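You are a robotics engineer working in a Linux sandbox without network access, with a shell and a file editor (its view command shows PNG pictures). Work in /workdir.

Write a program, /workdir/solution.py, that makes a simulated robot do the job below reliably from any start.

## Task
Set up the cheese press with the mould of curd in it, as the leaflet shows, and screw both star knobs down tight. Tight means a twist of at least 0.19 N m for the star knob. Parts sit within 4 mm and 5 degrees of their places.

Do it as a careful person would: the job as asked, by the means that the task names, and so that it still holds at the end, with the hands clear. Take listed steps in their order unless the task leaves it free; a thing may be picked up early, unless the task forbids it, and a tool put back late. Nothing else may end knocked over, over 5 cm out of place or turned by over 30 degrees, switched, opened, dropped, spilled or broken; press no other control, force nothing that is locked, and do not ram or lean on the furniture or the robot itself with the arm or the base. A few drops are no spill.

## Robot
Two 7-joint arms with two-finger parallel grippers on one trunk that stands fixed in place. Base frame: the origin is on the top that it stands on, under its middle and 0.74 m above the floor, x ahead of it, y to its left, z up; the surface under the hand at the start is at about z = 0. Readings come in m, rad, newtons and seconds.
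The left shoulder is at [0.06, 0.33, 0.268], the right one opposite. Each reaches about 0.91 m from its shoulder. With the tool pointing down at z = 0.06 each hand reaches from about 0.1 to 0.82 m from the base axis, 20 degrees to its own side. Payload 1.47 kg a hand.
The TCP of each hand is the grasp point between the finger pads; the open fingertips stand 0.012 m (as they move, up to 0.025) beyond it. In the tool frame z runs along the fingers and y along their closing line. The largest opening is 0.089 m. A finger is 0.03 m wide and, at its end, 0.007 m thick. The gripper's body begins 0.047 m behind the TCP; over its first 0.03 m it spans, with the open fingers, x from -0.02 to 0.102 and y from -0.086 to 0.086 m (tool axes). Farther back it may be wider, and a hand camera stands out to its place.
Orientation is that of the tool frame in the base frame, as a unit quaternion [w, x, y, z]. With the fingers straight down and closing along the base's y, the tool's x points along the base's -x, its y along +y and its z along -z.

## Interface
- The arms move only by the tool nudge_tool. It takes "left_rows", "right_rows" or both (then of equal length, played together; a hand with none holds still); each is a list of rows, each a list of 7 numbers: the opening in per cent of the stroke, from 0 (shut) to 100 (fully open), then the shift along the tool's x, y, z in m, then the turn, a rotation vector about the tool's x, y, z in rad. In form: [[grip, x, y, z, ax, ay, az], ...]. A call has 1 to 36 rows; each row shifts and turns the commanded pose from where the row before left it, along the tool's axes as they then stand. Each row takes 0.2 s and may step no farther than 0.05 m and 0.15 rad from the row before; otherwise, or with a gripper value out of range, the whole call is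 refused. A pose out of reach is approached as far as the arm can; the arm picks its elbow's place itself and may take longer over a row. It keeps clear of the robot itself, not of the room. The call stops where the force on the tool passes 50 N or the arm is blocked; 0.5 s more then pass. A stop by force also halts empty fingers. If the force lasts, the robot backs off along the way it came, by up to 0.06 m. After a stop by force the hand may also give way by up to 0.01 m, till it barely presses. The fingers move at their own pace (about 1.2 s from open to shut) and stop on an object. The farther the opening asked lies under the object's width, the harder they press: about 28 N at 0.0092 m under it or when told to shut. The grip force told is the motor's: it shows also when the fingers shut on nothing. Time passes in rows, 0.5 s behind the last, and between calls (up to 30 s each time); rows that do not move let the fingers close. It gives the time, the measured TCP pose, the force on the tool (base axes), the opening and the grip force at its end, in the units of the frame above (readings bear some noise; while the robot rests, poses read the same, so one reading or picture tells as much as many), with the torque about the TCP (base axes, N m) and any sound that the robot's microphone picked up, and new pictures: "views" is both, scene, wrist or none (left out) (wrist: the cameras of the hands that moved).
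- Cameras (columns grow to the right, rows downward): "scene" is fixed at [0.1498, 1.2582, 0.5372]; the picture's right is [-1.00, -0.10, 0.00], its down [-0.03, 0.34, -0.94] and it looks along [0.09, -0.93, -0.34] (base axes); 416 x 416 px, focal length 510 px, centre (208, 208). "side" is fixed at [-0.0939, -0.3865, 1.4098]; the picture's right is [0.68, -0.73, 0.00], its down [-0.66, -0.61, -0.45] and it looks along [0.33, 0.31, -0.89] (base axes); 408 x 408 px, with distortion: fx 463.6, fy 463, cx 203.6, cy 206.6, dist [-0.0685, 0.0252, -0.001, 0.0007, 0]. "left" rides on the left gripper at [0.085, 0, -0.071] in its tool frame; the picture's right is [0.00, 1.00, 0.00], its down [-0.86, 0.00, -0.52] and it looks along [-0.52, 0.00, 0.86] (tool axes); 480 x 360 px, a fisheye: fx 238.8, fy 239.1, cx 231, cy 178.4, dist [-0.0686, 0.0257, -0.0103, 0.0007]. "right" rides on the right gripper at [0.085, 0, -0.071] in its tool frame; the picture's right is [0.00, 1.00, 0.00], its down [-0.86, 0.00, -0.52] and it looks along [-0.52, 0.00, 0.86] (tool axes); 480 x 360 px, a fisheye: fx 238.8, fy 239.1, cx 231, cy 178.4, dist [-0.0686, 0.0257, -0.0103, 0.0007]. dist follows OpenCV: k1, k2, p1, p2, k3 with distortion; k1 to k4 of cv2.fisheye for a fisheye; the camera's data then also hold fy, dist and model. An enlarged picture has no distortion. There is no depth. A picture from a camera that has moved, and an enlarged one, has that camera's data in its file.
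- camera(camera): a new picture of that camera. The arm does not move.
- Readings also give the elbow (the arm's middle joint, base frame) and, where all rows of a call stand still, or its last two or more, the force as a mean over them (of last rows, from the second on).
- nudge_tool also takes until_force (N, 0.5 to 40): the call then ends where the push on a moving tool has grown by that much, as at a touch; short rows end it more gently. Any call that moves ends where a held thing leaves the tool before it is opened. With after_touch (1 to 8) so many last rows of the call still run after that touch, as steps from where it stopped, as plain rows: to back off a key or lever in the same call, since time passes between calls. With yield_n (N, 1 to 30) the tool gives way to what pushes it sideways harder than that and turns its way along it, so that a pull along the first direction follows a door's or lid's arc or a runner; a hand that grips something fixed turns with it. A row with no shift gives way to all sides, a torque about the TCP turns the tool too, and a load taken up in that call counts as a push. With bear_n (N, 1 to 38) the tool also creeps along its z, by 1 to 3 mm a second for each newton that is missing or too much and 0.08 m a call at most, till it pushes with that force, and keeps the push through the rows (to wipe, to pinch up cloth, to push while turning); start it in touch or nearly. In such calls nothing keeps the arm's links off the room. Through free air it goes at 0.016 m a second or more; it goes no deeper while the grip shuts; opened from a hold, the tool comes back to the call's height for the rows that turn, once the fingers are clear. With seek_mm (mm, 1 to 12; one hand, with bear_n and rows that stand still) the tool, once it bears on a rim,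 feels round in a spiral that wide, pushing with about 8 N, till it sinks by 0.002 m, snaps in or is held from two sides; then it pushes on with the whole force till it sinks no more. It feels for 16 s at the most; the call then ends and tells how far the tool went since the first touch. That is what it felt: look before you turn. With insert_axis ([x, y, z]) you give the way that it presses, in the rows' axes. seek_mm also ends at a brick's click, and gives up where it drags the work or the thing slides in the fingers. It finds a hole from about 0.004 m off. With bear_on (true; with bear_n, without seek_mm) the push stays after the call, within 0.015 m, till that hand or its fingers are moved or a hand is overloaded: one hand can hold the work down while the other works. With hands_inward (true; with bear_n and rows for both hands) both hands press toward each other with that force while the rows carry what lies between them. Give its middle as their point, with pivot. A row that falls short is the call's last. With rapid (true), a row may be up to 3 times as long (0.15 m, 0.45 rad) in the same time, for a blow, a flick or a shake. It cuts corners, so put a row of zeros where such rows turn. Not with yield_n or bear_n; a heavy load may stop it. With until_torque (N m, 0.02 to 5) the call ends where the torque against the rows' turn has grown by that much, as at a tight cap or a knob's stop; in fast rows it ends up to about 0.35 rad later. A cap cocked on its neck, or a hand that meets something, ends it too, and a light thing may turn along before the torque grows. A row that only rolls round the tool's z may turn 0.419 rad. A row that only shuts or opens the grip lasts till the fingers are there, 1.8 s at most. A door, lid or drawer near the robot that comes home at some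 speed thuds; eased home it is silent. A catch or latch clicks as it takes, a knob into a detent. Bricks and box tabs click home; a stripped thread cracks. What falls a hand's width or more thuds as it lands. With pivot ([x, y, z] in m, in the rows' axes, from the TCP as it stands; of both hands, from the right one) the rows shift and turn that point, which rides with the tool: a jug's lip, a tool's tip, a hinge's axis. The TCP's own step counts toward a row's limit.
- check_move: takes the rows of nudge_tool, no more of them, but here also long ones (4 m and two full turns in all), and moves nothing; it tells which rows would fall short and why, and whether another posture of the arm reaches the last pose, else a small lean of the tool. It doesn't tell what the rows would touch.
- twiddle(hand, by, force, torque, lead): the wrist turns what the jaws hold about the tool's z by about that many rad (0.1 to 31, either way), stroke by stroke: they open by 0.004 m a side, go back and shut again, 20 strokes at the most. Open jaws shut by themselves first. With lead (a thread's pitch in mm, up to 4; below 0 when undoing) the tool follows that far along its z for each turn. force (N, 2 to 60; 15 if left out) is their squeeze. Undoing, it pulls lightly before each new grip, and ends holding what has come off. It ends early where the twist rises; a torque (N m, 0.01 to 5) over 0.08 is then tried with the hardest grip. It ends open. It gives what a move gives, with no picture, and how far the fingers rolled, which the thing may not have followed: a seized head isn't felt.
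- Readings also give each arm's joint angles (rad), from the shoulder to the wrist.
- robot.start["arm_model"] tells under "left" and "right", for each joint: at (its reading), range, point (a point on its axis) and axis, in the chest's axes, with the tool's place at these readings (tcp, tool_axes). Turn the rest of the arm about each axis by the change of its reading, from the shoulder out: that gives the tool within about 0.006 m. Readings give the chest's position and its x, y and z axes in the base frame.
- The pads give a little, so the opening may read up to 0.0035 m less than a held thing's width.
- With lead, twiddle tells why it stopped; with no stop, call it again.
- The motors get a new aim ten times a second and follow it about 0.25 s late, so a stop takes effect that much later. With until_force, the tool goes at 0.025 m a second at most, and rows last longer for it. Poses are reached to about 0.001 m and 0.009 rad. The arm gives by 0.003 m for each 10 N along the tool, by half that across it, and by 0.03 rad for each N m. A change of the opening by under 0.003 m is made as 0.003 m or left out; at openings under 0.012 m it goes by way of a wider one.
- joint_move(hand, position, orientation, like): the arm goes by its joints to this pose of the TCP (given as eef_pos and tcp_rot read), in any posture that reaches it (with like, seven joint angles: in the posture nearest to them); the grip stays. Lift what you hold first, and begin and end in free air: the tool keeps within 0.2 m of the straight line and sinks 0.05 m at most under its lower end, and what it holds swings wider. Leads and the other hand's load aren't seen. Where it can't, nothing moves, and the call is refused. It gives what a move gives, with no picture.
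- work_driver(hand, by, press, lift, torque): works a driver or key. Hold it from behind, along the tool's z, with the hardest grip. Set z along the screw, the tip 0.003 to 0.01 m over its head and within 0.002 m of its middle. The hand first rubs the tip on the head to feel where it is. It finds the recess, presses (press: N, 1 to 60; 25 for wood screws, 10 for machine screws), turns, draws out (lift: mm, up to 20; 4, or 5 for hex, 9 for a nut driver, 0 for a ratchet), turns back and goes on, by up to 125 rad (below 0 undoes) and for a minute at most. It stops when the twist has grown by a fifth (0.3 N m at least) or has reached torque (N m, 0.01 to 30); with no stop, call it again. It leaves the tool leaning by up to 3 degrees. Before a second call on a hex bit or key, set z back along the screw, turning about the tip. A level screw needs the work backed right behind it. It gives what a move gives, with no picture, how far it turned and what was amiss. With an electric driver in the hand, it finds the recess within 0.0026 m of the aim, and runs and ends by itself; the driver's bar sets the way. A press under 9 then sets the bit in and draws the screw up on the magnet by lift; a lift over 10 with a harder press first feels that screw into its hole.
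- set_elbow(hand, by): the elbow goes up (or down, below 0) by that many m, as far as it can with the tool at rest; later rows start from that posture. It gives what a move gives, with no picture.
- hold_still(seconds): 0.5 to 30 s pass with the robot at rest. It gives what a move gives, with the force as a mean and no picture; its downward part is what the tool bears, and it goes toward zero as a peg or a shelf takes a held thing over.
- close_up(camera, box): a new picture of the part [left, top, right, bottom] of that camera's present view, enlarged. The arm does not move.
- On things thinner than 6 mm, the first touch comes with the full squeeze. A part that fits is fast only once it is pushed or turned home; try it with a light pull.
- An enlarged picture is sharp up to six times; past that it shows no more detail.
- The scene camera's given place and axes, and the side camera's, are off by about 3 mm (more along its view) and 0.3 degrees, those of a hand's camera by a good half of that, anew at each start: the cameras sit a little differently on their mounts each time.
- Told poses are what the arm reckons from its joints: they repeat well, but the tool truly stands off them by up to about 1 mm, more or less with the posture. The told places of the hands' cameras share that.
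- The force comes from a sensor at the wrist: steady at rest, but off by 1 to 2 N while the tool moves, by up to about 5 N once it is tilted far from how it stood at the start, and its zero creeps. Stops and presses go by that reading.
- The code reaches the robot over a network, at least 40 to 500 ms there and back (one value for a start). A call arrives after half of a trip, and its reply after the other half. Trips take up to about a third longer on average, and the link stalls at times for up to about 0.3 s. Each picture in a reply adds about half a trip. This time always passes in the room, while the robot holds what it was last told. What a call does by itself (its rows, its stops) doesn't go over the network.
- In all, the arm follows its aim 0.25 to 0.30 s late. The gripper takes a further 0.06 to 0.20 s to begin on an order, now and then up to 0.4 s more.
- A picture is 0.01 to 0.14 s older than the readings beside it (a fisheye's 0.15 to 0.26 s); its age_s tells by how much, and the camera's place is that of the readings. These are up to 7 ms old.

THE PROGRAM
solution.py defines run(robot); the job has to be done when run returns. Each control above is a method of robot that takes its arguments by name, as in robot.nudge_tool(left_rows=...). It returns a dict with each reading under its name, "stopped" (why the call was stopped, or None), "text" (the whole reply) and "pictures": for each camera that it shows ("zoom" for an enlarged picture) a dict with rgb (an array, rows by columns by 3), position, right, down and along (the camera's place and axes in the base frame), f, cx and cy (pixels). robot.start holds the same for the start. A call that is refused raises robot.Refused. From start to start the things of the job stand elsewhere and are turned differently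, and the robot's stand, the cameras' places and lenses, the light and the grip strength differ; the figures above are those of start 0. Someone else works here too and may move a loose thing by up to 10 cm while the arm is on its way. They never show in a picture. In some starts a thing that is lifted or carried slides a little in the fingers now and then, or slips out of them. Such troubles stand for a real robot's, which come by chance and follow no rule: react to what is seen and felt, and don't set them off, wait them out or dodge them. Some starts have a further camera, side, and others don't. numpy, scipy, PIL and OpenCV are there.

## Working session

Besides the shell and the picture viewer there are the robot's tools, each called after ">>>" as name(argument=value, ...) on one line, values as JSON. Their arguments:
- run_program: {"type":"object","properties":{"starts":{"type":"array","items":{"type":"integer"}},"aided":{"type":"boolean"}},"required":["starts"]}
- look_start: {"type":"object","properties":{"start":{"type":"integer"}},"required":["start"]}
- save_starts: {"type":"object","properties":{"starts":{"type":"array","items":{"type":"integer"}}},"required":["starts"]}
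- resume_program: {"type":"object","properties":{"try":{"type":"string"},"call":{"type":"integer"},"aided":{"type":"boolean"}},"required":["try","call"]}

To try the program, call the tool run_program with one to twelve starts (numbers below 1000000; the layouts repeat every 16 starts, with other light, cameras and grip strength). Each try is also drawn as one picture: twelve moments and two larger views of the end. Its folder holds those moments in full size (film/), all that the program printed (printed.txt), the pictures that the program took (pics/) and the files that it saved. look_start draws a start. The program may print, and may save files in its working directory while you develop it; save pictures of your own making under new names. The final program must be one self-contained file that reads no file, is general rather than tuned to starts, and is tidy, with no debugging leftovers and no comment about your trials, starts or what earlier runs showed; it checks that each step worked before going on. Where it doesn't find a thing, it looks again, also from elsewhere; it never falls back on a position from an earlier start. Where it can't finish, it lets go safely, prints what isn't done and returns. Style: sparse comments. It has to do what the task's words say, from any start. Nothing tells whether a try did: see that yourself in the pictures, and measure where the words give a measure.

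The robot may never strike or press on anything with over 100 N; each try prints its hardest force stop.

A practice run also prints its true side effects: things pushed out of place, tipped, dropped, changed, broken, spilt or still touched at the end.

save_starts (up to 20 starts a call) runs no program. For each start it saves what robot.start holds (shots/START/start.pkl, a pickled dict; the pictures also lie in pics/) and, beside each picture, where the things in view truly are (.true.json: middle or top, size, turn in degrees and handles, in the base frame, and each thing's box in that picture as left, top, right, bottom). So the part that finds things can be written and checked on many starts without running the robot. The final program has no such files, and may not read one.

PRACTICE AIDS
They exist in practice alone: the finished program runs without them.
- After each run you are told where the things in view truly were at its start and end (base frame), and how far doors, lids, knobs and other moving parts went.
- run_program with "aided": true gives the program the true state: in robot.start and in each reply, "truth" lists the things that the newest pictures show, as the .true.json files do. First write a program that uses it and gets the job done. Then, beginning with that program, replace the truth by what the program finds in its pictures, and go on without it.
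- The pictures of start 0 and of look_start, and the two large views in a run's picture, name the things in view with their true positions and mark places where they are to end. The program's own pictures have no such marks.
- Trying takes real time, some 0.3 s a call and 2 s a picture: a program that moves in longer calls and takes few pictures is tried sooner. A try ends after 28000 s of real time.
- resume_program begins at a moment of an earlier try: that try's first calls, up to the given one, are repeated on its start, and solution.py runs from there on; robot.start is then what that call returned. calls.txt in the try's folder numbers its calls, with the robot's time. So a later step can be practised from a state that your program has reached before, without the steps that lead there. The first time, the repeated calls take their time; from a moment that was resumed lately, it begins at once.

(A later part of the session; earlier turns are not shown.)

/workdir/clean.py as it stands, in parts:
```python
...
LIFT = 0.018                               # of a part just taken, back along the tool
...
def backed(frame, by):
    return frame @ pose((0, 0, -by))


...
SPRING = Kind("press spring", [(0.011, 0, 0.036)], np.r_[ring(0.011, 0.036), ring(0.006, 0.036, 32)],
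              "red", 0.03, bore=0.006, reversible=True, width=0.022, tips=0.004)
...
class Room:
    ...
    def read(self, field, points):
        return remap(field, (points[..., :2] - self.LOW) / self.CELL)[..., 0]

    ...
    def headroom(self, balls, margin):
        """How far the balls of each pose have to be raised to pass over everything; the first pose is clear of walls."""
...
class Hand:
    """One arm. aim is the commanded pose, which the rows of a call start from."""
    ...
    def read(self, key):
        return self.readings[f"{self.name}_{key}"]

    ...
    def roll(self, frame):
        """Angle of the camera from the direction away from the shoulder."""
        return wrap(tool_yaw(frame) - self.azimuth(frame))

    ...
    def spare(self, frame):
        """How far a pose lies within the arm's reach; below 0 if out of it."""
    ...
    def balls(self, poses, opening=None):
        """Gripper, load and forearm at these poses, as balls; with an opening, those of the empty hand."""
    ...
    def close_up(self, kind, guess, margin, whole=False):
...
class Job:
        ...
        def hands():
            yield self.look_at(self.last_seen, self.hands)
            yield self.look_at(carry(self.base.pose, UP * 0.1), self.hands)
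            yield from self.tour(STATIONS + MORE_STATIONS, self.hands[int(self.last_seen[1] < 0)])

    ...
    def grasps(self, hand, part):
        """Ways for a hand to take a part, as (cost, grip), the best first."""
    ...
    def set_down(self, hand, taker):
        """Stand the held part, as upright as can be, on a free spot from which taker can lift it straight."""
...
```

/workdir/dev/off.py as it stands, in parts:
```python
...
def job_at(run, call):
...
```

View /workdir/runs/053_start155/film.png

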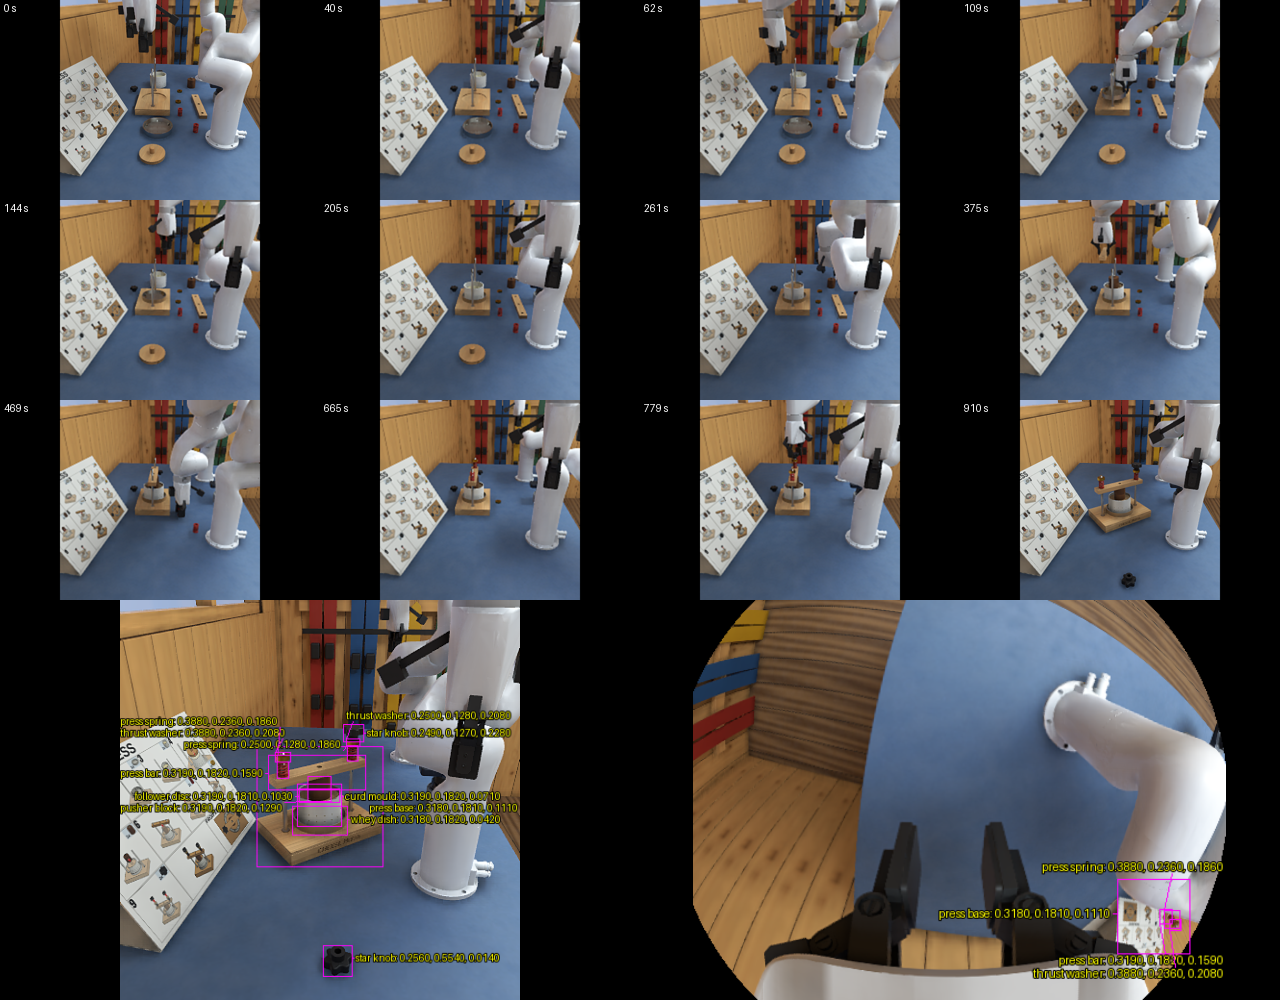

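```bash
cd /workdir && awk -F'[][ ]' '$2>=486 && $2<=502' runs/053_start155/log.txt | cut -c1-260; sed -n 486,504p runs/053_start155/calls.txt; ls runs/053_start155/pics | tail -8; ls runs/053_start155/state*; ls runs/053_start155/film; cat dev/a_vision.py | sed -n 220,250p
```

```text
[486 861s] feel False foot [494.7  -88.6   32.4  -37.2    0.16] err [-0.2  0.1  0.3] rot [-1.  3.  1.] F [0.1 0.3 0.6] w 0.0557 gf 0.0
[487 863s] fingers 0.026 err [-0.   0.3  0.4] rot [-1.  3.  1.] F [0.2 0.3 0.7] w 0.0371 gf 22.8
[488 865s] TOOK left star knob lean 0 held [ 0.2614 -0.     32.5001] q [ 0.215  0.801  0.698  1.611 -0.599  0.955  0.469]
[489 865s] route left star knob to [321.16 198.14 282.5  -57.2    0.  ] (25, [63, 77, 100, 150, 188, 213, 263, 270, 282])
[491 871s] match 155 post 0.88 [353.78 147.61  -0.    92.8    0.  ] d [ 0.12 -0.1   0.  ]
[492 871s] match 156 star knob 0.76 [320.08 197.79 251.13   2.8    0.36] d [-0.39 -0.08 -0.53]
[492 871s] match 157 star knob 0.77 [320.18 197.65 251.28   2.8    0.29] d [-0.22 -0.09 -0.68]
[492 871s] match 158 star knob 0.22 [320.79 198.37 249.04   2.8    0.34] d [-0.51 -0.99 -3.43]
[492 871s] match 159 star knob 0.08 [320.26 197.32 238.59   2.8    0.28] d [0.11 0.03 2.01]
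[492 871s] match 160 star knob 0.06 [320.   197.49 237.57   2.8    0.35] d [-0.19  0.15 -1.97]
[492 871s] match 161 star knob 0.10 [320.69 197.22 227.04   2.8    0.26] d [ 0.43 -0.27  3.56]
[492 871s] match 162 star knob 0.16 [320.56 197.56 225.7    2.8    0.28] d [ 0.06 -0.35 -0.1 ]
[492 871s] held True [-0.1319 -0.0767 31.9695] axis [ 0.0006  0.0025 -1.    ] err [-0.7 -0.4  0.4] rot [ 4. -2.  1.] F [ 0.2 -0.1 -0.2] w 0.0371 gf 23.3
[494 875s] SHORT left [353.7  147.7  263.5  -57.23   0.51] for [353.85 147.51 256.97 -57.2    0.15] [-0.284, -0.609, 0.686, 2.356, 0.384, 1.293, -0.801]
[495 876s] SHORT left [354.   147.6  263.2  -57.49   0.32] for [353.85 147.51 256.97 -57.2    0.15] [-0.288, -0.595, 0.686, 2.346, 0.38, 1.302, -0.803]
[495 876s] TROUBLE the left hand stopped: it fell short
[497 878s] SHORT left [354.   147.6  263.1  -57.49   0.32] for [354.   147.6  272.01 -57.49   0.32] [-0.286, -0.593, 0.686, 2.346, 0.379, 1.302, -0.801]
[498 878s] route left star knob to [360.07 269.9   72.   -36.98   0.03] (15, [269, 269, 268, 260, 252, 236, 219, 203, 183, 163, 143, 123, 103, 83, 71])
[500 881s] STOP nudge_tool stopped in row 8 (left hand): the held thing left the tool; the commanded pose is now the measured one
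[500 881s] TROUBLE the left hand stopped: stopped in row 8 (left hand): the held thing left the tool; the commanded pose is now the measured one
[501 882s] SHORT left [361.8  215.1  237.4  -46.52   1.31] for [357.8  216.1  227.1  -46.68   1.88] [-0.354, -0.625, 0.592, 2.471, 0.374, 1.243, -0.796]
[502 882s] route left star knob to [360.08 299.91  72.   -31.39   0.03] (11, [237, 218, 199, 180, 160, 140, 120, 98, 77, 76, 71])
486 861.4 s nudge_tool
487 863.2 s nudge_tool
488 865.4 s nudge_tool
489 865.6 s check_move
490 871.2 s nudge_tool
491 871.4 s close_up
492 871.5 s close_up
493 873.5 s nudge_tool
494 874.9 s nudge_tool
495 876.0 s nudge_tool
496 876.8 s nudge_tool
497 878.0 s nudge_tool
498 878.8 s check_move
499 878.9 s check_move
500 881.0 s nudge_tool
501 882.1 s nudge_tool
502 882.7 s check_move
503 883.0 s check_move
504 884.8 s nudge_tool
474_zoom.json
474_zoom.png
530_zoom.json
530_zoom.png
542_zoom.json
542_zoom.png
543_zoom.json
543_zoom.png
runs/053_start155/state_122.pkl
runs/053_start155/state_133.pkl
runs/053_start155/state_148.pkl
runs/053_start155/state_159.pkl
runs/053_start155/state_193.pkl
runs/053_start155/state_204.pkl
runs/053_start155/state_221.pkl
runs/053_start155/state_274.pkl
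runs/053_start155/state_283.pkl
runs/053_start155/state_289.pkl
runs/053_start155/state_296.pkl
runs/053_start155/state_304.pkl
runs/053_start155/state_320.pkl
runs/053_start155/state_348.pkl
runs/053_start155/state_362.pkl
runs/053_start155/state_372.pkl
runs/053_start155/state_385.pkl
runs/053_start155/state_399.pkl
runs/053_start155/state_412.pkl
runs/053_start155/state_423.pkl
runs/053_start155/state_46.pkl
runs/053_start155/state_474.pkl
runs/053_start155/state_488.pkl
runs/053_start155/state_77.pkl
runs/053_start155/state_89.pkl
00_0s.png
01_40s.png
02_62s.png
03_109s.png
04_144s.png
05_205s.png
06_261s.png
07_375s.png
08_469s.png
09_665s.png
10_779s.png
11_910s.png
POST = Kind("post", [(0.005, 0, POST_TOP)], ring(0.004, POST_TOP), shaft=(0.213, 0.2205))
BASE = Kind("press base", [(0, 0, 0.034)], np.r_[rectangle(0.12, 0.082, 0.034, 0.008), ring(0.063, 0.034)],
            "wood", 0.034, half=(0.12, 0.082), period=np.pi)
DISH = Kind("whey dish", [(0.062, 0, 0.024)], np.r_[ring(0.062, 0.024, 64), ring(0.059, 0.024, 64)],
            "steel", 0.016, hollow=(0.059, 0.004), rests=(0, 180), width=0.005, tips=0.011, floor=0.008, offset=(0.0, 0.0595))
MOULD = Kind("curd mould", [(0.05, 0, 0.074)], np.r_[ring(0.05, 0.074, 64), ring(0.047, 0.074, 64)],
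             "cream", 0.066, hollow=(0.047, 0.05), rests=(0, 90, 180), width=0.005, tips=0.054, floor=0.054, offset=(0.0, 0.0473))
FOLLOWER = Kind("follower disc", [(0.046, 0, 0.014), (0.009, 0.014, 0.038)], np.r_[ring(0.046, 0.014, 72), ring(0.007, 0.038, 24)],
                "wood", 0.014, rests=(0, 147), width=0.018, tips=0.017, floor=0.0165)
PUSHER = Kind("pusher block", [(0.025, 0, 0.052), (0.004, 0.052, 0.063)], np.r_[ring(0.025, 0.052, 64), ring(0.003, 0.063, 16)],
              "brown", 0.052, bore=0.0105, width=0.05, tips=0.013)
BAR = Kind("press bar", [(0, 0, 0.018)],
           np.vstack([rectangle(0.112, 0.018, 0.018, 0.006)] + [ring(0.0058, 0.018, 24, x) for x in (-POST_X, 0, POST_X)]),
           "wood", 0.018, half=(0.112, 0.018), period=np.pi, reversible=True, width=0.036, tips=0.003, offset=(0.033, 0.0))
SPRING = Kind("press spring", [(0.011, 0, 0.036)], np.r_[ring(0.011, 0.036), ring(0.006, 0.036, 32)],
              "red", 0.03, bore=0.006, reversible=True, width=0.022, tips=0.004)
WASHER = Kind("thrust washer", [(0.015, 0, 0.009)], np.r_[ring(0.015, 0.009), ring(0.0055, 0.009, 32)],
              "brass", 0.008, bore=0.0055, rests=(0, 0, 90), reversible=True, width=0.03, tips=0.002)
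KNOB = Kind("star knob", [(0.012, 0, 0.013), (0.02, 0.013, 0.0275)], ring(0.019, 0.0268, 96, lobes=0.00295),
            "black", 0.025, period=np.pi / 3, skirt=ring(0.019, 0.013, 96, lobes=0.00295), bore=0.005,
            rests=(0, 62, 90, 180), width=0.038, tips=0.008)
STOCK = {BASE: 1, BAR: 1, MOULD: 1, DISH: 1, FOLLOWER: 1, PUSHER: 1, SPRING: 2, WASHER: 2, KNOB: 2}

# Ranges of log red/blue, log red/green and log brightness, each relative to the table top.
PAINTS = {
    "table": [((-9, 0.25), (-9, 0.14), (-9, 0.7))],
    "wood": [((0.78, 1.4), (0.3, 0.56), (-0.05, 9))],
    "steel": [((0.28, 0.78), (0.12, 0.42), (-0.5, 9))],
    "cream": [((0.45, 0.9), (0.1, 0.36), (0.15, 9))],
    "brown": [((0.52, 1.5), (0.27, 0.78), (-1.0, 0.15))],
    "red": [((0.75, 9), (0.68, 9), (-9, 9))],
```

```bash
cd /workdir && cat > solution.py <<'E'
import cv2, numpy as np
def run(robot):
    r = robot.start
    print(r["text"][:900])
    r = robot.hold_still(seconds=0.5); print(r["text"][:900])
    for c in ("scene", "left"):
        robot.camera(camera=c)
    robot.close_up(camera="scene", box=[130, 40, 330, 240])
    print(robot.check_move(left_rows=[[29, 0, 0, -0.01, 0, 0, 0]])["text"])
    r = robot.nudge_tool(left_rows=[[29, 0, 0, -0.004, 0, 0, 0]] * 3, views="none"); print(r["text"][:1200])
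    r = robot.nudge_tool(left_rows=[[29, 0, 0, -0.004, 0, 0, 0]] * 3, views="none"); print(r["text"][:1200])
E
```

```text
(no output)
```

>>> resume_program(try="053_start155", call=495)

```text
start 155: the program ran to its end; ended at 880 s after 7 calls; force stops 0; side effects: w star0 is still touched; picture: runs/054_start155/film.png
truly, at the start (base frame, m): press base middle [0.359, 0.06, 0.111], turned -87.0 degrees; whey dish middle [0.317, 0.288, 0.012], turned -22.0 degrees; curd mould middle [0.363, -0.192, 0.037], turned 178.0 degrees; follower disc middle [0.32, 0.443, 0.019], turned -106.0 degrees; pusher block middle [0.157, -0.184, 0.032], turned -34.0 degrees; press bar middle [0.131, 0.071, 0.009], turned -83.0 degrees; press spring middle [0.224, 0.161, 0.018], turned 123.0 degrees; thrust washer middle [0.234, 0.03, 0.005], turned 116.0 degrees; press spring middle [0.159, 0.286, 0.018], turned -13.0 degrees; thrust washer middle [0.227, -0.105, 0.005], turned -137.0 degrees; star knob middle [0.496, -0.088, 0.014], turned -157.0 degrees; star knob middle [0.371, -0.391, 0.014], turned 46.0 degrees; leaflet middle [0.6, 0.337, 0.133], turned -97.0 degrees
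truly, at the end (base frame, m): press base middle [0.359, 0.06, 0.111], turned -87.0 degrees; whey dish middle [0.359, 0.059, 0.042], turned -86.0 degrees; curd mould middle [0.359, 0.06, 0.071], turned -105.0 degrees; follower disc middle [0.36, 0.06, 0.103], turned -177.0 degrees; pusher block middle [0.359, 0.06, 0.129], turned -45.0 degrees; press bar middle [0.359, 0.061, 0.159], turned 93.0 degrees; press spring middle [0.363, -0.027, 0.186], turned 32.0 degrees; thrust washer middle [0.355, 0.148, 0.208], turned -121.0 degrees; press spring middle [0.355, 0.148, 0.186], turned -55.0 degrees; thrust washer middle [0.363, -0.027, 0.208], turned -134.0 degrees; star knob middle [0.354, 0.148, 0.247], turned -177.0 degrees; star knob middle [0.363, -0.028, 0.228], turned 167.0 degrees; leaflet middle [0.6, 0.337, 0.133], turned -97.0 degrees
.0004], [0.0, 1.0, 0.0001], [-0.0004, -0.0001, 1.0]]
t: 877.1
left_eef_pos: [0.3539, 0.1476, 0.2631]
left_tcp_rot: [0.002, 0.877, -0.481, -0.002]
left_wrist_force: [-10.8, 5.3, 25.7]
left_mean force: [-10.75, 5.34, 25.64]
left_torque: [0.03, 0.3, -0.03]
left_grip_width: 0.0371
left_grasp_force: 22.3
left_joint angles: [-0.288, -0.593, 0.686, 2.346, 0.38, 1.302, -0.801]
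left_elbow: [-0.055, 0.261, 0.5341]
right_eef_pos: [0.1211, -0.5353, 0.3391]
right_tcp_rot: [0.001, -0.142, 0.99, 0.003]
right_wrist_force: [-0.2, -0.6, -0.3]
right_mean force: [-0.12, -0.68, -0.33]
right_torque: [0.08, -0.03, -0.01]
right_grip_width: 0.0301
right_grasp_force: 0.0
right_joint angles: [-1.237, -0.906, -0.024, 2.423, -0.019, 1.632, 1.604]
right_elbow: [-0.0061, -0.143, 0.4899]
chest position: [-0.0, 0.0, 0.2678]
chest axes: [[1.0, 0.0, 0.0004], [0.0, 1.0, 0.0001], [-0.0004, -0.0001, 1.0]]
every row is in reach
t: 878.8
left_eef_pos: [0.3539, 0.1476, 0.2631]
left_tcp_rot: [0.002, 0.877, -0.48, -0.002]
left_wrist_force: [-0.1, 0.5, 1.2]
left_torque: [-0.03, -0.07, -0.03]
left_grip_width: 0.0371
left_grasp_force: 23.2
left_joint angles: [-0.284, -0.593, 0.684, 2.346, 0.379, 1.302, -0.801]
left_elbow: [-0.055, 0.2619, 0.5339]
right_eef_pos: [0.1212, -0.5353, 0.3391]
right_tcp_rot: [0.0, -0.142, 0.99, 0.003]
right_wrist_force: [-0.4, -0.6, -0.3]
right_torque: [0.08, -0.06, 0.0]
right_grip_width: 0.0301
right_grasp_force: 0.1
right_joint angles: [-1.237, -0.906, -0.024, 2.423, -0.019, 1.632, 1.604]
right_elbow: [-0.0061, -0.143, 0.4899]
left joints allow a turn about the tool's z of: [2.618, -3.316]
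chest position: [0.0001, 0.0, 0.2678]
chest axes: [[1.0, 0.0, 0.0], [0.0, 1.0, 0.0], [0.0, 0.0, 1.0]]
t: 880.0
left_eef_pos: [0.3538, 0.1477, 0.2751]
left_tcp_rot: [0.003, 0.878, -0.479, -0.003]
left_wrist_force: [0.4, 0.1, -0.1]
left_torque: [-0.04, 0.06, 0.01]
left_grip_width: 0.0371
left_grasp_force: 22.9
left_joint angles: [-0.284, -0.593, 0.67, 2.314, 0.37, 1.339, -0.796]
left_elbow: [-0.055, 0.2619, 0.5339]
right_eef_pos: [0.1212, -0.5353, 0.3391]
right_tcp_rot: [0.0, -0.142, 0.99, 0.003]
right_wrist_force: [-0.1, -0.6, -0.4]
right_torque: [0.07, -0.01, -0.01]
right_grip_width: 0.0301
right_grasp_force: 0.0
right_joint angles: [-1.237, -0.906, -0.024, 2.423, -0.019, 1.632, 1.604]
right_elbow: [-0.0061, -0.143, 0.4899]
left joints allow a turn about the tool's z of: [2.618, -3.316]
chest position: [0.0001, 0.0, 0.2678]
chest axes: [[1.0, 0.0, 0.0], [0.0, 1.0, 0.0], [0.0, 0.0, 1.0]]
```

```bash
cd /workdir && cat > solution.py <<'E'
import numpy as np
def run(robot):
    def go(rows, **o):
        r = robot.nudge_tool(left_rows=rows, views="none", **o)
        extra = [l for l in r["text"].split("\n") if not l.startswith(("left_", "right_", "chest", "t:"))]
        print(np.round(r["left_eef_pos"], 4), r["left_wrist_force"], r["stopped"], [k for k in r if not k.startswith(("left_", "right_", "chest"))], extra)
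        return r
    # out of reach upward, in small steps
    go([[100, 0, 0, -0.04, 0, 0, 0]] * 2)
    for i in range(16):
        go([[100, -0.02, 0, -0.004, 0, 0, 0]] * (1 if i > 5 else 2))
    print("back")
    for i in range(8):
        go([[100, 0.01, 0, 0.002, 0, 0, 0]])
    print("far")
    go([[100, -0.03, 0, 0, 0, 0, 0]] * 6)
    print("back")
    for i in range(6):
        go([[100, 0.01, 0, 0, 0, 0, 0]])
E
grep -v "settle\|breed\|match " runs/053_start148/log.txt | sed -n '/HUNTED/,$p' | cut -c1-260 | head -60; cat dev/slides.py
```

```text
[243 392s] HUNTED press spring [331.07 162.58  10.97  22.19  89.98] axis [0.9259 0.3777 0.0003] seated False
[246 401s] elbow [-0.56  -1.04  -0.368  2.407 -0.321  1.74  -1.082] [-1.073 -0.935 -0.12   2.424 -0.099  1.653 -1.426] err [-0.1  1.   0.3] rot [3. 5. 4.] F [ 0.2 -0.8  0. ] w 0.0304 gf 0.1
[254 418s] feel False foot [349.5  170.2   28.8   22.4    5.01] err [0.3 0.2 0.2] rot [1. 1. 4.] F [ 0.4 -0.7 -0.1] w 0.0406 gf 0.1
[255 419s] fingers 0.01 err [0.5 0.5 1.6] rot [ 1. -1.  4.] F [ 0.3 -1.3  2.5] w 0.0203 gf 25.9
[256 422s] TOOK right press spring lean 85 held [-18.5264  -0.      20.8874] q [ 0.412  0.812  0.775  1.653 -0.579  1.007  0.99 ]
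[256 422s] route right press spring to [283.58 112.68  67.42  24.24  70.  ] None
[256 422s] route right press spring to [254.   111.81  67.42  27.3   70.  ] None
[256 422s] route right press spring to [283.38  83.16  67.42  22.57  70.  ] None
[256 422s] route right press spring to [253.78  82.25  67.42  25.75  70.  ] None
[256 422s] route right press spring to [224.27  81.31  67.42  29.12  70.  ] None
[256 422s] route right press spring to [224.03  51.75  67.42  27.54  70.  ] None
[256 422s] route right press spring to [194.83  80.35  67.42  32.66  70.  ] None
[256 422s] route right press spring to [194.6   50.72  67.42  31.28  70.  ] None
[256 422s] route right press spring to [223.78  22.25  67.42  25.75  70.  ] None
[256 422s] route right press spring to [194.35  21.15  67.42  29.7   70.  ] None
[256 422s] route right press spring to [165.28  49.69  67.42  35.21  70.  ] None
[256 422s] route right press spring to [223.52  -7.17  67.42  23.71  70.  ] None
[256 422s] route right press spring to [165.04  20.03  67.42  33.88  70.  ] None
[256 422s] route right press spring to [136.05  48.66  67.42  39.32  70.  ] None
[256 422s] route right press spring to [194.08  -8.35  67.42  27.87  70.  ] None
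[256 422s] route right press spring to [224.48 110.93  67.42  30.52  70.  ] None
[256 422s] route right press spring to [135.85  18.91  67.42  38.28  70.  ] None
[256 422s] route right press spring to [165.49  79.39  67.42  36.37  70.  ] None
[256 422s] route right press spring to [164.78  -9.56  67.42  32.33  70.  ] None
[256 422s] route right press spring to [223.24 -36.49  67.42  21.35  70.  ] None
[256 422s] route right press spring to [ 386.01 -582.47   67.42  -76.97   70.  ] None
[256 422s] route right press spring to [ 356.84 -582.3    67.42  -79.67   70.  ] None
[256 422s] route right press spring to [ 444.62 -582.85   67.42  -72.38   70.  ] None
[256 422s] route right press spring to [ 415.27 -582.66   67.42  -74.55   70.  ] None
[256 422s] route right press spring to [313.04  84.04  67.42  19.58  70.  ] None
[256 422s] route right press spring to [ 327.77 -582.16   67.42  -82.68   70.  ] None
[256 422s] route right press spring to [ 298.83 -582.06   67.42  -86.05   70.  ] None
[256 422s] route right press spring to [192.02  60.    67.42   0.21  70.  ] None
[256 422s] route right press spring to [222.11  31.73  67.42  -5.32  70.  ] None
[256 422s] route right press spring to [192.03  30.5   67.42  -1.37  70.  ] None
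[256 422s] route right press spring to [162.07  58.77  67.42   4.14  70.  ] None
[256 422s] route right press spring to [222.18   2.37  67.42  -7.37  70.  ] None
[256 422s] route right press spring to [162.04  29.18  67.42   2.81  70.  ] None
[256 422s] route right press spring to [192.06   1.07  67.42  -3.2   70.  ] None
[256 422s] route right press spring to [132.2   57.48  67.42   8.25  70.  ] None
[256 422s] route right press spring to [222.29 -26.9   67.42  -9.72  70.  ] None
[256 422s] route right press spring to [162.03  -0.33  67.42   1.26  70.  ] None
[256 422s] route right press spring to [192.11 -28.27  67.42  -5.32  70.  ] None
[256 422s] route right press spring to [222.46 -56.06  67.42 -12.45  70.  ] None
[256 422s] route right press spring to [192.2  -57.49  67.42  -7.81  70.  ] None
[258 430s] fingers 0.03 err [0.8 0.7 0.2] rot [1. 1. 4.] F [ 0.2 -0.6 -0.2] w 0.0296 gf 0.1
[259 432s] TROUBLE there is no room to set the press spring down
Mishap: there is no room to set the press spring down
[270 445s] HUNTED press spring [ 332.96  163.73   10.96 -158.13   89.99] axis [ 0.928   0.3726 -0.0001] seated False
[277 457s] feel False foot [356.9  173.3   31.1   21.93  20.01] err [0.4 0.1 0.1] rot [ 4.  2. -0.] F [ 0.3 -1.  -0.3] w 0.0398 gf 0.0
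[278 459s] fingers 0.01 err [ 0.4  0.3 -0. ] rot [-5.  4. -3.] F [ 0.5 -0.9 -0.2] w 0.0203 gf 28.0
[279 461s] TOOK right press spring lean 70 held [-17.2808  -0.      27.7768] q [ 0.483  1.023  0.777  1.258 -0.435  1.365  0.838]
[279 461s] route right press spring to [281.81 111.58  65.88  24.68  69.68] None
[279 461s] route right press spring to [252.28 110.62  65.88  27.73  69.68] None
[279 461s] route right press spring to [281.57  82.12  65.88  23.    69.68] None
[279 461s] route right press spring to [252.03  81.1   65.88  26.18  69.68] None
[279 461s] route right press spring to [222.59  80.07  65.88  29.55  69.68] None
[279 461s] route right press spring to [222.32  50.55  65.88  27.97  69.68] None
[279 461s] route right press spring to [193.23  79.01  65.88  33.09  69.68] None
[279 461s] route right press spring to [192.97  49.42  65.88  31.71  69.68] None
import re,glob,numpy as np
for f in sorted(glob.glob('runs/0[23]*/log.txt')):
    last=None
    for l in open(f):
        m=re.search(r'TOOK (\w+) (.*) lean (\S+) held \[(.*?)\]',l)
        if m: last=np.array(m[4].split(),float); name=m[2]; lean=m[3]; ax0=None
        m=re.search(r'held (True|False) \[(.*?)\] axis \[(.*?)\]',l)
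        if m and last is not None:
            h=np.array(m[2].split(),float); d=h-last; ax=np.array(m[3].split(),float)
            tl=np.degrees(np.arctan2(ax[0],-ax[2]))-float(lean)
            if np.abs(d).max()>1.5 or abs(tl)>2.5: print(f[5:-8],l[:11],name,'lean',lean,m[1],d.round(1),'tilt',round(tl,1))
            last=h
```

>>> resume_program(try="053_start148", call=1)

```text
start 148: the program ran to its end; ended at 30 s after 32 calls; force stops 0; side effects: none; picture: runs/055_start148/film.png
truly, at the start (base frame, m): press base middle [0.368, -0.1, 0.111], turned -90.0 degrees; whey dish middle [0.419, 0.187, 0.012], turned -109.0 degrees; curd mould middle [0.399, -0.529, 0.037], turned 42.0 degrees; follower disc middle [0.151, 0.038, 0.019], turned 37.0 degrees; pusher block middle [0.26, -0.483, 0.032], turned -5.0 degrees; press bar middle [0.158, -0.141, 0.009], turned 39.0 degrees; press spring middle [0.344, 0.324, 0.018], turned -1.0 degrees; thrust washer middle [0.201, -0.35, 0.005], turned 135.0 degrees; press spring middle [0.187, 0.174, 0.018], turned 72.0 degrees; thrust washer middle [0.538, -0.275, 0.005], turned 88.0 degrees; star knob middle [0.312, -0.348, 0.014], turned -80.0 degrees; star knob middle [0.379, -0.338, 0.014], turned -144.0 degrees; leaflet middle [0.628, 0.222, 0.133], turned -85.0 degrees
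truly, at the end (base frame, m): press base middle [0.368, -0.1, 0.111], turned -90.0 degrees; whey dish middle [0.419, 0.187, 0.012], turned -109.0 degrees; curd mould middle [0.399, -0.529, 0.037], turned 42.0 degrees; follower disc middle [0.151, 0.038, 0.019], turned 37.0 degrees; pusher block middle [0.26, -0.483, 0.032], turned -5.0 degrees; press bar middle [0.158, -0.141, 0.009], turned 39.0 degrees; press spring middle [0.344, 0.324, 0.018], turned -1.0 degrees; thrust washer middle [0.201, -0.35, 0.005], turned 135.0 degrees; press spring middle [0.187, 0.174, 0.018], turned 72.0 degrees; thrust washer middle [0.538, -0.275, 0.005], turned 88.0 degrees; star knob middle [0.312, -0.348, 0.014], turned -80.0 degrees; star knob middle [0.379, -0.338, 0.014], turned -144.0 degrees; leaflet middle [0.628, 0.222, 0.133], turned -85.0 degrees
t the tool's z of", 'pictures'] ["left joints allow a turn about the tool's z of: [0.175, -6.109]"]
[0.5059 0.1684 0.4831] [-0.2, 0.2, -0.3] None ['stopped', 'text', 't', "left joints allow a turn about the tool's z of", 'pictures'] ["left joints allow a turn about the tool's z of: [0.175, -5.934]"]
[0.4959 0.1685 0.4806] [-0.3, -0.1, -0.2] None ['stopped', 'text', 't', "left joints allow a turn about the tool's z of", 'pictures'] ["left joints allow a turn about the tool's z of: [0.175, -5.934]"]
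[0.4853 0.1686 0.4784] [-0.3, 0.3, -0.3] None ['stopped', 'text', 't', "left joints allow a turn about the tool's z of", 'pictures'] ["left joints allow a turn about the tool's z of: [0.175, -5.76]"]
[0.476  0.1688 0.4767] [-0.2, 0.2, 0.1] None ['stopped', 'text', 't', "left joints allow a turn about the tool's z of", 'pictures'] ["left joints allow a turn about the tool's z of: [0.175, -5.76]"]
far
[0.575  0.1688 0.4758] [-0.4, 0.0, -0.2] None ['stopped', 'text', 't', 'left hand out of reach, approached as far as the arm can', "left joints allow a turn about the tool's z of", 'pictures'] ['left hand out of reach, approached as far as the arm can: row 4 (row 4: the arm is stretched; short by 0.021 m and 0.0 rad)', "left joints allow a turn about the tool's z of: [0.175, -6.109]"]
back
[0.5651 0.1685 0.4762] [0.3, -0.2, 0.1] None ['stopped', 'text', 't', "left joints allow a turn about the tool's z of", 'pictures'] ["left joints allow a turn about the tool's z of: [0.175, -6.109]"]
[0.5548 0.1692 0.4762] [-0.3, 0.0, 0.0] None ['stopped', 'text', 't', "left joints allow a turn about the tool's z of", 'pictures'] ["left joints allow a turn about the tool's z of: [0.175, -6.109]"]
[0.545  0.1684 0.4755] [0.0, 0.3, -0.5] None ['stopped', 'text', 't', "left joints allow a turn about the tool's z of", 'pictures'] ["left joints allow a turn about the tool's z of: [0.175, -6.109]"]
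[0.5345 0.169  0.4758] [-0.1, 0.2, -0.1] None ['stopped', 'text', 't', "left joints allow a turn about the tool's z of", 'pictures'] ["left joints allow a turn about the tool's z of: [0.175, -6.109]"]
[0.5244 0.1692 0.4758] [-0.6, 0.7, 0.0] None ['stopped', 'text', 't', "left joints allow a turn about the tool's z of", 'pictures'] ["left joints allow a turn about the tool's z of: [0.175, -5.934]"]
[0.5151 0.1694 0.4756] [0.0, 0.1, -0.1] None ['stopped', 'text', 't', "left joints allow a turn about the tool's z of", 'pictures'] ["left joints allow a turn about the tool's z of: [0.175, -5.934]"]
```

```bash
cd /workdir && cut -c1-60 runs/055_start148/printed.txt | paste - <(grep -o "row [0-9]*: [^)]*\|^back\|^far\|None \['stopped', 'text', 't', \"left j" runs/055_start148/printed.txt | cut -c1-100); python dev/slides.py | awk '{print}' | tail -70
```

```text
[0.3554 0.1638 0.4602] [-0.1, 0.0, -0.2] None ['stopped', 't	None ['stopped', 'text', 't', "left j
[0.3964 0.1643 0.4677] [0.4, 0.0, -0.4] None ['stopped', 'te	None ['stopped', 'text', 't', "left j
[0.4358 0.1643 0.4758] [0.0, 0.1, -0.1] None ['stopped', 'te	None ['stopped', 'text', 't', "left j
[0.4761 0.164  0.4841] [0.3, 0.4, -0.2] None ['stopped', 'te	None ['stopped', 'text', 't', "left j
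[0.5156 0.1641 0.4916] [0.2, 0.4, -0.4] None ['stopped', 'te	None ['stopped', 'text', 't', "left j
[0.548  0.1636 0.4988] [0.0, -0.1, -0.1] None ['stopped', 't	row 2: the arm is stretched; short by 0.008 m and 0.0 rad
[0.5482 0.165  0.4979] [-0.2, 0.0, 0.0] None ['stopped', 'te	row 1: the arm is stretched; short by 0.02 m and 0.0 rad
[0.5495 0.1656 0.4974] [-0.5, 0.0, 0.3] None ['stopped', 'te	row 1: the arm is stretched; short by 0.02 m and 0.0 rad
[0.5501 0.1658 0.4968] [0.1, -0.3, -0.4] None ['stopped', 't	row 1: the arm is stretched; short by 0.02 m and 0.0 rad
[0.5505 0.1663 0.497 ] [-0.2, 0.2, -0.2] None ['stopped', 't	row 1: the arm is stretched; short by 0.02 m and 0.0 rad
[0.552  0.1672 0.4958] [-0.5, 0.0, -0.1] None ['stopped', 't	row 1: the arm is stretched; short by 0.02 m and 0.0 rad
[0.552  0.1671 0.4959] [-0.5, 0.1, -0.2] None ['stopped', 't	row 1: the arm is stretched; short by 0.02 m and 0.0 rad
[0.5531 0.1677 0.4949] [-0.4, 0.1, 0.0] None ['stopped', 'te	row 1: the arm is stretched; short by 0.02 m and 0.0 rad
[0.5531 0.1676 0.4949] [-0.2, 0.2, 0.0] None ['stopped', 'te	row 1: the arm is stretched; short by 0.02 m and 0.0 rad
[0.5543 0.1682 0.4951] [0.0, 0.1, -0.1] None ['stopped', 'te	row 1: the arm is stretched; short by 0.02 m and 0.0 rad
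[0.5554 0.1678 0.4934] [0.0, 0.0, -0.1] None ['stopped', 'te	row 1: the arm is stretched; short by 0.02 m and 0.0 rad
[0.5559 0.1681 0.4931] [-0.2, 0.4, 0.0] None ['stopped', 'te	row 1: the arm is stretched; short by 0.02 m and 0.0 rad
back	back
[0.5455 0.1685 0.4912] [0.0, 0.1, 0.0] None ['stopped', 'tex	None ['stopped', 'text', 't', "left j
[0.5365 0.1681 0.4888] [0.2, 0.2, 0.0] None ['stopped', 'tex	None ['stopped', 'text', 't', "left j
[0.5258 0.1683 0.4875] [-0.4, 0.4, 0.4] None ['stopped', 'te	None ['stopped', 'text', 't', "left j
[0.5162 0.1681 0.4851] [0.0, 0.1, 0.1] None ['stopped', 'tex	None ['stopped', 'text', 't', "left j
[0.5059 0.1684 0.4831] [-0.2, 0.2, -0.3] None ['stopped', 't	None ['stopped', 'text', 't', "left j
[0.4959 0.1685 0.4806] [-0.3, -0.1, -0.2] None ['stopped', '	None ['stopped', 'text', 't', "left j
[0.4853 0.1686 0.4784] [-0.3, 0.3, -0.3] None ['stopped', 't	None ['stopped', 'text', 't', "left j
[0.476  0.1688 0.4767] [-0.2, 0.2, 0.1] None ['stopped', 'te	None ['stopped', 'text', 't', "left j
far	far
[0.575  0.1688 0.4758] [-0.4, 0.0, -0.2] None ['stopped', 't	row 4: the arm is stretched; short by 0.021 m and 0.0 rad
back	back
[0.5651 0.1685 0.4762] [0.3, -0.2, 0.1] None ['stopped', 'te	None ['stopped', 'text', 't', "left j
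[0.5548 0.1692 0.4762] [-0.3, 0.0, 0.0] None ['stopped', 'te	None ['stopped', 'text', 't', "left j
[0.545  0.1684 0.4755] [0.0, 0.3, -0.5] None ['stopped', 'te	None ['stopped', 'text', 't', "left j
[0.5345 0.169  0.4758] [-0.1, 0.2, -0.1] None ['stopped', 't	None ['stopped', 'text', 't', "left j
[0.5244 0.1692 0.4758] [-0.6, 0.7, 0.0] None ['stopped', 'te	None ['stopped', 'text', 't', "left j
[0.5151 0.1694 0.4756] [0.0, 0.1, -0.1] None ['stopped', 'te	None ['stopped', 'text', 't', "left j
027_start101 [226 359s]  press bar lean 0 True [-0.1 -0.1  3.9] tilt -3.2
027_start101 [232 376s]  press bar lean 0 True [0.1 0.  0.1] tilt -3.2
027_start102 [166 265s]  follower disc lean 0 True [ 1.6  0.1 -0.1] tilt -4.6
027_start102 [459 736s]  press spring lean -10 True [ 1.7 -0.1  8.1] tilt -0.4
027_start102 [806 1234s] press spring lean -10 True [ 2.6 -0.2 13.9] tilt -0.3
033_start7 [133 217s]  star knob lean 0 True [-7.4  0.1  4.6] tilt 0.9
034_start103 [397 851s]  star knob lean -10 True [-5.7 -0.   3.4] tilt 0.2
034_start104 [183 260s]  follower disc lean 0 True [-1.6  0.1  1.2] tilt -0.1
034_start104 [230 346s]  press bar lean 0 True [ 0.5 -0.4  3.7] tilt -3.0
034_start104 [236 354s]  press bar lean 0 True [-0.1 -0.   0. ] tilt -3.0
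034_start104 [241 371s]  press bar lean 0 True [0. 0. 0.] tilt -3.0
034_start104 [535 904s]  star knob lean 0 True [-7.6  0.   5.5] tilt -0.5
034_start104 [543 921s]  star knob lean 0 True [-1.  -0.   3.7] tilt 1.1
034_start104 [551 932s]  star knob lean 0 True [0.4 0.1 4.3] tilt 0.6
034_start104 [575 978s]  star knob lean 0 True [ 0.6 -0.1  1.6] tilt -0.4
034_start105 [135 178s]  curd mould lean 0 True [ 1.  -0.9  5. ] tilt -0.3
034_start105 [504 813s]  star knob lean 0 True [0.5 0.  3.6] tilt -0.9
036_start106 [240 488s]  pusher block lean 0 True [-0.1  0.1  5.9] tilt -0.2
036_start106 [261 529s]  press bar lean 0 True [ 0.4 -0.1  3.5] tilt -3.6
036_start106 [266 547s]  press bar lean 0 True [-0.1  0.   0.1] tilt -3.6
036_start106 [410 858s]  star knob lean 0 True [0.6 0.1 2.9] tilt 0.2
036_start107 [161 277s]  follower disc lean 0 True [-0.5 -0.1  2. ] tilt 0.0
036_start107 [234 424s]  press bar lean 0 True [ 0.5 -0.3  3.8] tilt -4.3
036_start107 [239 443s]  press bar lean 0 True [-0.   0.   0.1] tilt -4.3
037_start113 [132 245s]  curd mould lean 0 True [-0.2  2.1  6.7] tilt -0.0
038_start117 [197 336s]  pusher block lean -10 True [-0.  -0.   2.4] tilt 1.4
038_start117 [250 444s]  press bar lean 0 True [ 1.2 -0.6  6.5] tilt -6.6
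038_start117 [434 796s]  star knob lean 0 True [ 0.1 -0.2  8. ] tilt -0.2
039_start127 [263 432s]  press bar lean 0 True [0.5 0.  3.9] tilt -2.7
```

```bash
cd /workdir && ls runs/053_start148/state*; cat dev/graze.py; grep "TOOK\|SET DOWN\|check:\|REFUSED" runs/053_start148/log.txt | cut -c1-200 | tail -14
```

```text
runs/053_start148/state_126.pkl
runs/053_start148/state_136.pkl
runs/053_start148/state_145.pkl
runs/053_start148/state_155.pkl
runs/053_start148/state_163.pkl
runs/053_start148/state_174.pkl
runs/053_start148/state_188.pkl
runs/053_start148/state_212.pkl
runs/053_start148/state_233.pkl
runs/053_start148/state_243.pkl
runs/053_start148/state_262.pkl
runs/053_start148/state_270.pkl
runs/053_start148/state_285.pkl
runs/053_start148/state_293.pkl
runs/053_start148/state_307.pkl
runs/053_start148/state_315.pkl
runs/053_start148/state_343.pkl
runs/053_start148/state_360.pkl
runs/053_start148/state_368.pkl
runs/053_start148/state_382.pkl
runs/053_start148/state_390.pkl
runs/053_start148/state_403.pkl
runs/053_start148/state_410.pkl
runs/053_start148/state_48.pkl
runs/053_start148/state_81.pkl
runs/053_start148/state_91.pkl
exec(open('/workdir/dev/off.py').read())
from multiprocessing import Pool
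class Stop(Exception): pass
def clearance(j, h, poses):
    dense = [h.aim] * 8 + [p for a, b in zip([h.aim, *poses], poses) for p in [pose(a[:3,3] + t * (b - a)[:3,3], turn(t * rotvec(b[:3,:3] @ a[:3,:3].T)) @ a[:3,:3]) for t in np.arange(1, 7) / 6]] + [poses[-1]] * 8
    k = h.load
    pts = np.r_[k.rims[:, :3], k.rims[:, :3] * (0.5, 0.5, 1)]
    if k is BAR: pts = grid((-0.112, -0.018), (0.1121, 0.0181), 0.004).reshape(-1, 3)
    P = np.array([carry(p @ h.held, pts) for p in dense])
    from scipy.ndimage import uniform_filter1d
    P = uniform_filter1d(P, 7, axis=0)[14:]
    return min((p.kind.depth(carry(np.linalg.inv(p.pose), P.reshape(-1, 3))).min(), p.kind.name) for p in j.room.parts)
def one(f):
    run, call = f.split('/')[-2], int(re.findall(r'state_(\d+)', f)[0])
    st = pickle.load(open(f, 'rb'))
    if not any(h['load'] for h in st['hands']): return None
    j = job_at(run, call); h = next(h for h in j.hands if h.load)
    seat = j.seats[sum(i is not None for i in st['seats'])]
    if seat.kind is not h.load: return None
    out = []
    def travel(*goals, guarded=0):
        out.append(h.route(goals[0])); raise Stop
    h.travel = travel
    try: j.approach(h, seat)
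    except Stop: pass
    if out[0] is None: return (-1, 'none', h.load.name, run, call, 0)
    return (*clearance(j, h, out[0]), h.load.name, run, call, np.mean([p[2, 3] for p in out[0]]))
if __name__ == '__main__':
    R = sorted(filter(None, Pool(4).map(one, sorted(glob.glob('/workdir/runs/04[037]_*/state_*.pkl')))))
    print(len(R), 'mean z', np.mean([r[-1] for r in R]))
    for r in R[:22]: print(round(r[0] * 1000, 1), *r[1:5])
[126 173s] TOOK right curd mould lean 0 held [ 0.3836 47.3    78.17  ] q [-0.443 -0.03   0.037  2.498  0.002  0.672  0.12 ]
[145 210s] TOOK right follower disc lean 0 held [-0.0539  0.     42.1001] q [-0.045  0.115  1.349  2.573 -0.215  0.552  0.176]
[163 246s] TOOK right pusher block lean 0 held [-0.7586 -0.     35.3974] q [-0.75  -0.389  0.129  3.011  0.099  0.515 -0.194]
[188 295s] TOOK right press bar lean 0 held [-32.8578  -0.      26.6428] q [ 0.468 -0.456  0.752  3.009  0.597  0.559 -0.031]
[226 371s] TOOK left press spring lean 0 held [ 0.0422 -0.     29.5001] q [-1.012 -0.494  1.206  2.854  0.824  0.648 -0.56 ]
[256 422s] TOOK right press spring lean 85 held [-18.5264  -0.      20.8874] q [ 0.412  0.812  0.775  1.653 -0.579  1.007  0.99 ]
[279 461s] TOOK right press spring lean 70 held [-17.2808  -0.      27.7768] q [ 0.483  1.023  0.777  1.258 -0.435  1.365  0.838]
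[301 499s] TOOK right press spring lean 100 held [-17.7985  -0.      15.4671] q [ 0.436  0.675  0.717  1.868 -0.82   0.759  1.265]
[323 542s] TOOK right press spring lean -80 held [17.2827 -0.     21.7561] q [ 0.223  1.166  1.196  1.48  -0.944  1.335 -1.976]
[331 556s] SET DOWN [ 261.1    74.5    85.5  -159.5    32.08] [-0.178  0.464  1.431  2.473 -1.506  0.838 -1.115]
[354 600s] TOOK right press spring lean 70 held [-16.3491  -0.      27.3278] q [ 0.794  0.271  0.271  2.358 -0.894  0.379 -1.623]
[376 644s] TOOK right press spring lean 70 held [-17.1859  -0.      27.0124] q [0.831 0.546 0.134 1.824 0.148 1.065 0.524]
[397 681s] TOOK right press spring lean 85 held [-18.4226  -0.      20.9716] q [ 0.836  0.4    0.187  2.079 -0.028  0.738  0.707]
[421 727s] TOOK right press spring lean -65 held [16.4728  0.     29.9026] q [ 0.536  0.679  0.459  1.693 -0.035  1.182 -2.485]
```

View /workdir/runs/053_start148/film.png

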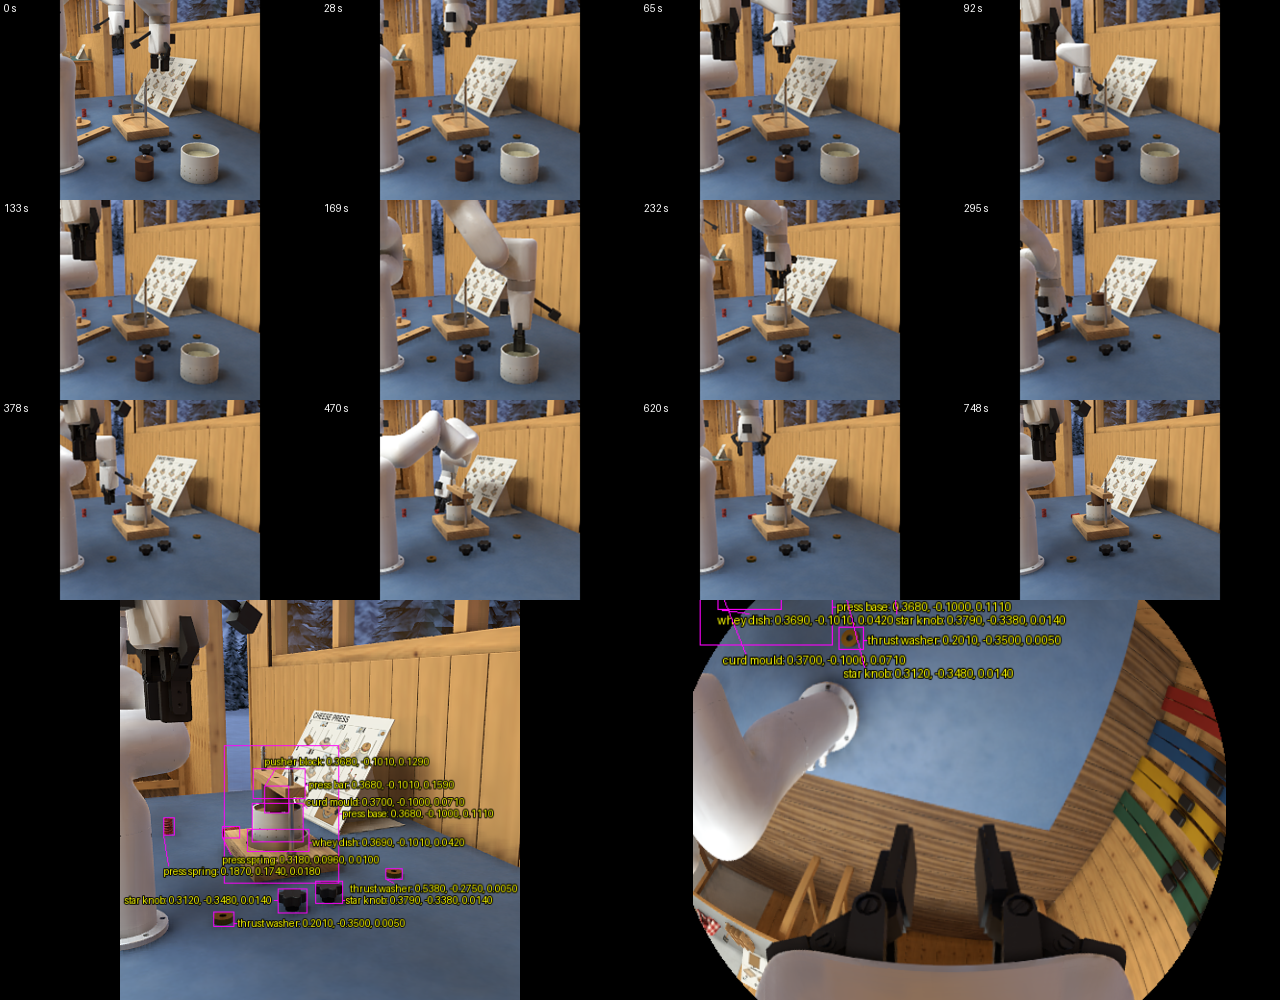

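```bash
cd /workdir && cat dev/off.py; cat > dev/n1.py <<'E'
exec(open('/workdir/dev/off.py').read())
j = job_at('053_start148', 270); h = j.hands[1]
part = j.room.parts[-1]
for hh in j.hands:
    print(hh.name, [(round(c,1), round(np.degrees(np.arctan2(np.linalg.inv(w)[0,2], -np.linalg.inv(w)[2,2])))) for c, w in j.grasps(hh, part)[:8]])
way = j.grasps(h, part)[0][1]
j.room.parts.remove(part)
h.load, h.held, h.opening = SPRING, np.linalg.inv(way), 0.01
h.aim = backed(part.pose @ way, LIFT)
print(h.aim.round(3), h.spare(h.aim), h.roll(h.aim))
_o = Hand.overpass
def op(self, path, floor, margin):
    r = _o(self, path, floor, margin)
    if r is None and N[0] < 12:
        N[0] += 1
        hr = self.room.headroom(self.balls(path), margin)
        print(len(path), floor, margin, (np.array([p[2,3] for p in path]) + hr).round(2), np.array([self.spare(p) for p in path]).round(2))
    return r
N = [0]
Hand.overpass = op
try: j.set_down(h, h)
except Exception as e: print(repr(e))
E
python dev/n1.py 2>&1 | cut -c1-220 | head -70
```

```text
exec(open('/workdir/dev/geo.py').read())
class Fake:
    class Refused(Exception): pass
    def __init__(s, start): s.start = pickle.load(open(f'/workdir/shots/{start % 48}/start.pkl','rb'))
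def job_at(run, call):
    st = pickle.load(open(f'/workdir/runs/{run}/state_{call}.pkl','rb'))
    j = Job(Fake(int(run.split('start')[1])))
    j.room.bare = np.unpackbits(st["bare"])[:j.room.bare.size].reshape(j.room.bare.shape) > 0
    P = j.room.parts = [Part(KINDS[n], p, pl) for n, p, pl in st["parts"]]
    j.base, *j.posts = [P[i] for i in st["posts"]]; j.last_seen = st["last_seen"]
    j.room.note(j.hands[0].view(j.hands[0].lens))
    for h, d in zip(j.hands, st["hands"]): h.__dict__.update(d); h.load = d["load"] and KINDS[d["load"]]; h.reaches = lambda p: True
    return j
def plot(j, name, marks=(), box=((-0.1,-0.8),(0.85,0.8))):
    pts = grid(*box, 0.002); r = j.room
    img = np.full(pts.shape, 235, np.uint8)
    img[r.read(r.to_wall, pts) < 0] = (120,120,120); img[r.read(r.to_leaflet, pts) < 0] = (200,200,120)
    for p in r.parts: img[p.distance(pts) < 0] = (60,110,180)
    for f, s in FEET: img[np.linalg.norm(pts[...,:2]-f,axis=2) < s] = 0
    for xy, c in marks: img[np.linalg.norm(pts[...,:2]-xy[:2],axis=2) < 0.005] = c
    cv2.imwrite(name, img.transpose(1,0,2)[::-1,::-1])
left [(np.float64(17.6), 70), (np.float64(18.0), 85), (np.float64(20.5), 100), (np.float64(22.2), -65), (np.float64(23.1), -80), (np.float64(23.7), 115), (np.float64(24.9), -95), (np.float64(26.9), 130)]
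right [(np.float64(18.0), 85), (np.float64(19.9), 70), (np.float64(20.5), 100), (np.float64(23.2), -80), (np.float64(24.7), 115), (np.float64(24.9), -95), (np.float64(28.3), 130), (np.float64(28.6), -110)]
[[ 0.924  0.373 -0.081  0.353]
 [ 0.371 -0.928 -0.033  0.172]
 [-0.087  0.    -0.996  0.047]
 [ 0.     0.     0.     1.   ]] 0.11210591132327541 -0.6609951279512747
AttributeError("'Fake' object has no attribute 'nudge_tool'")
```

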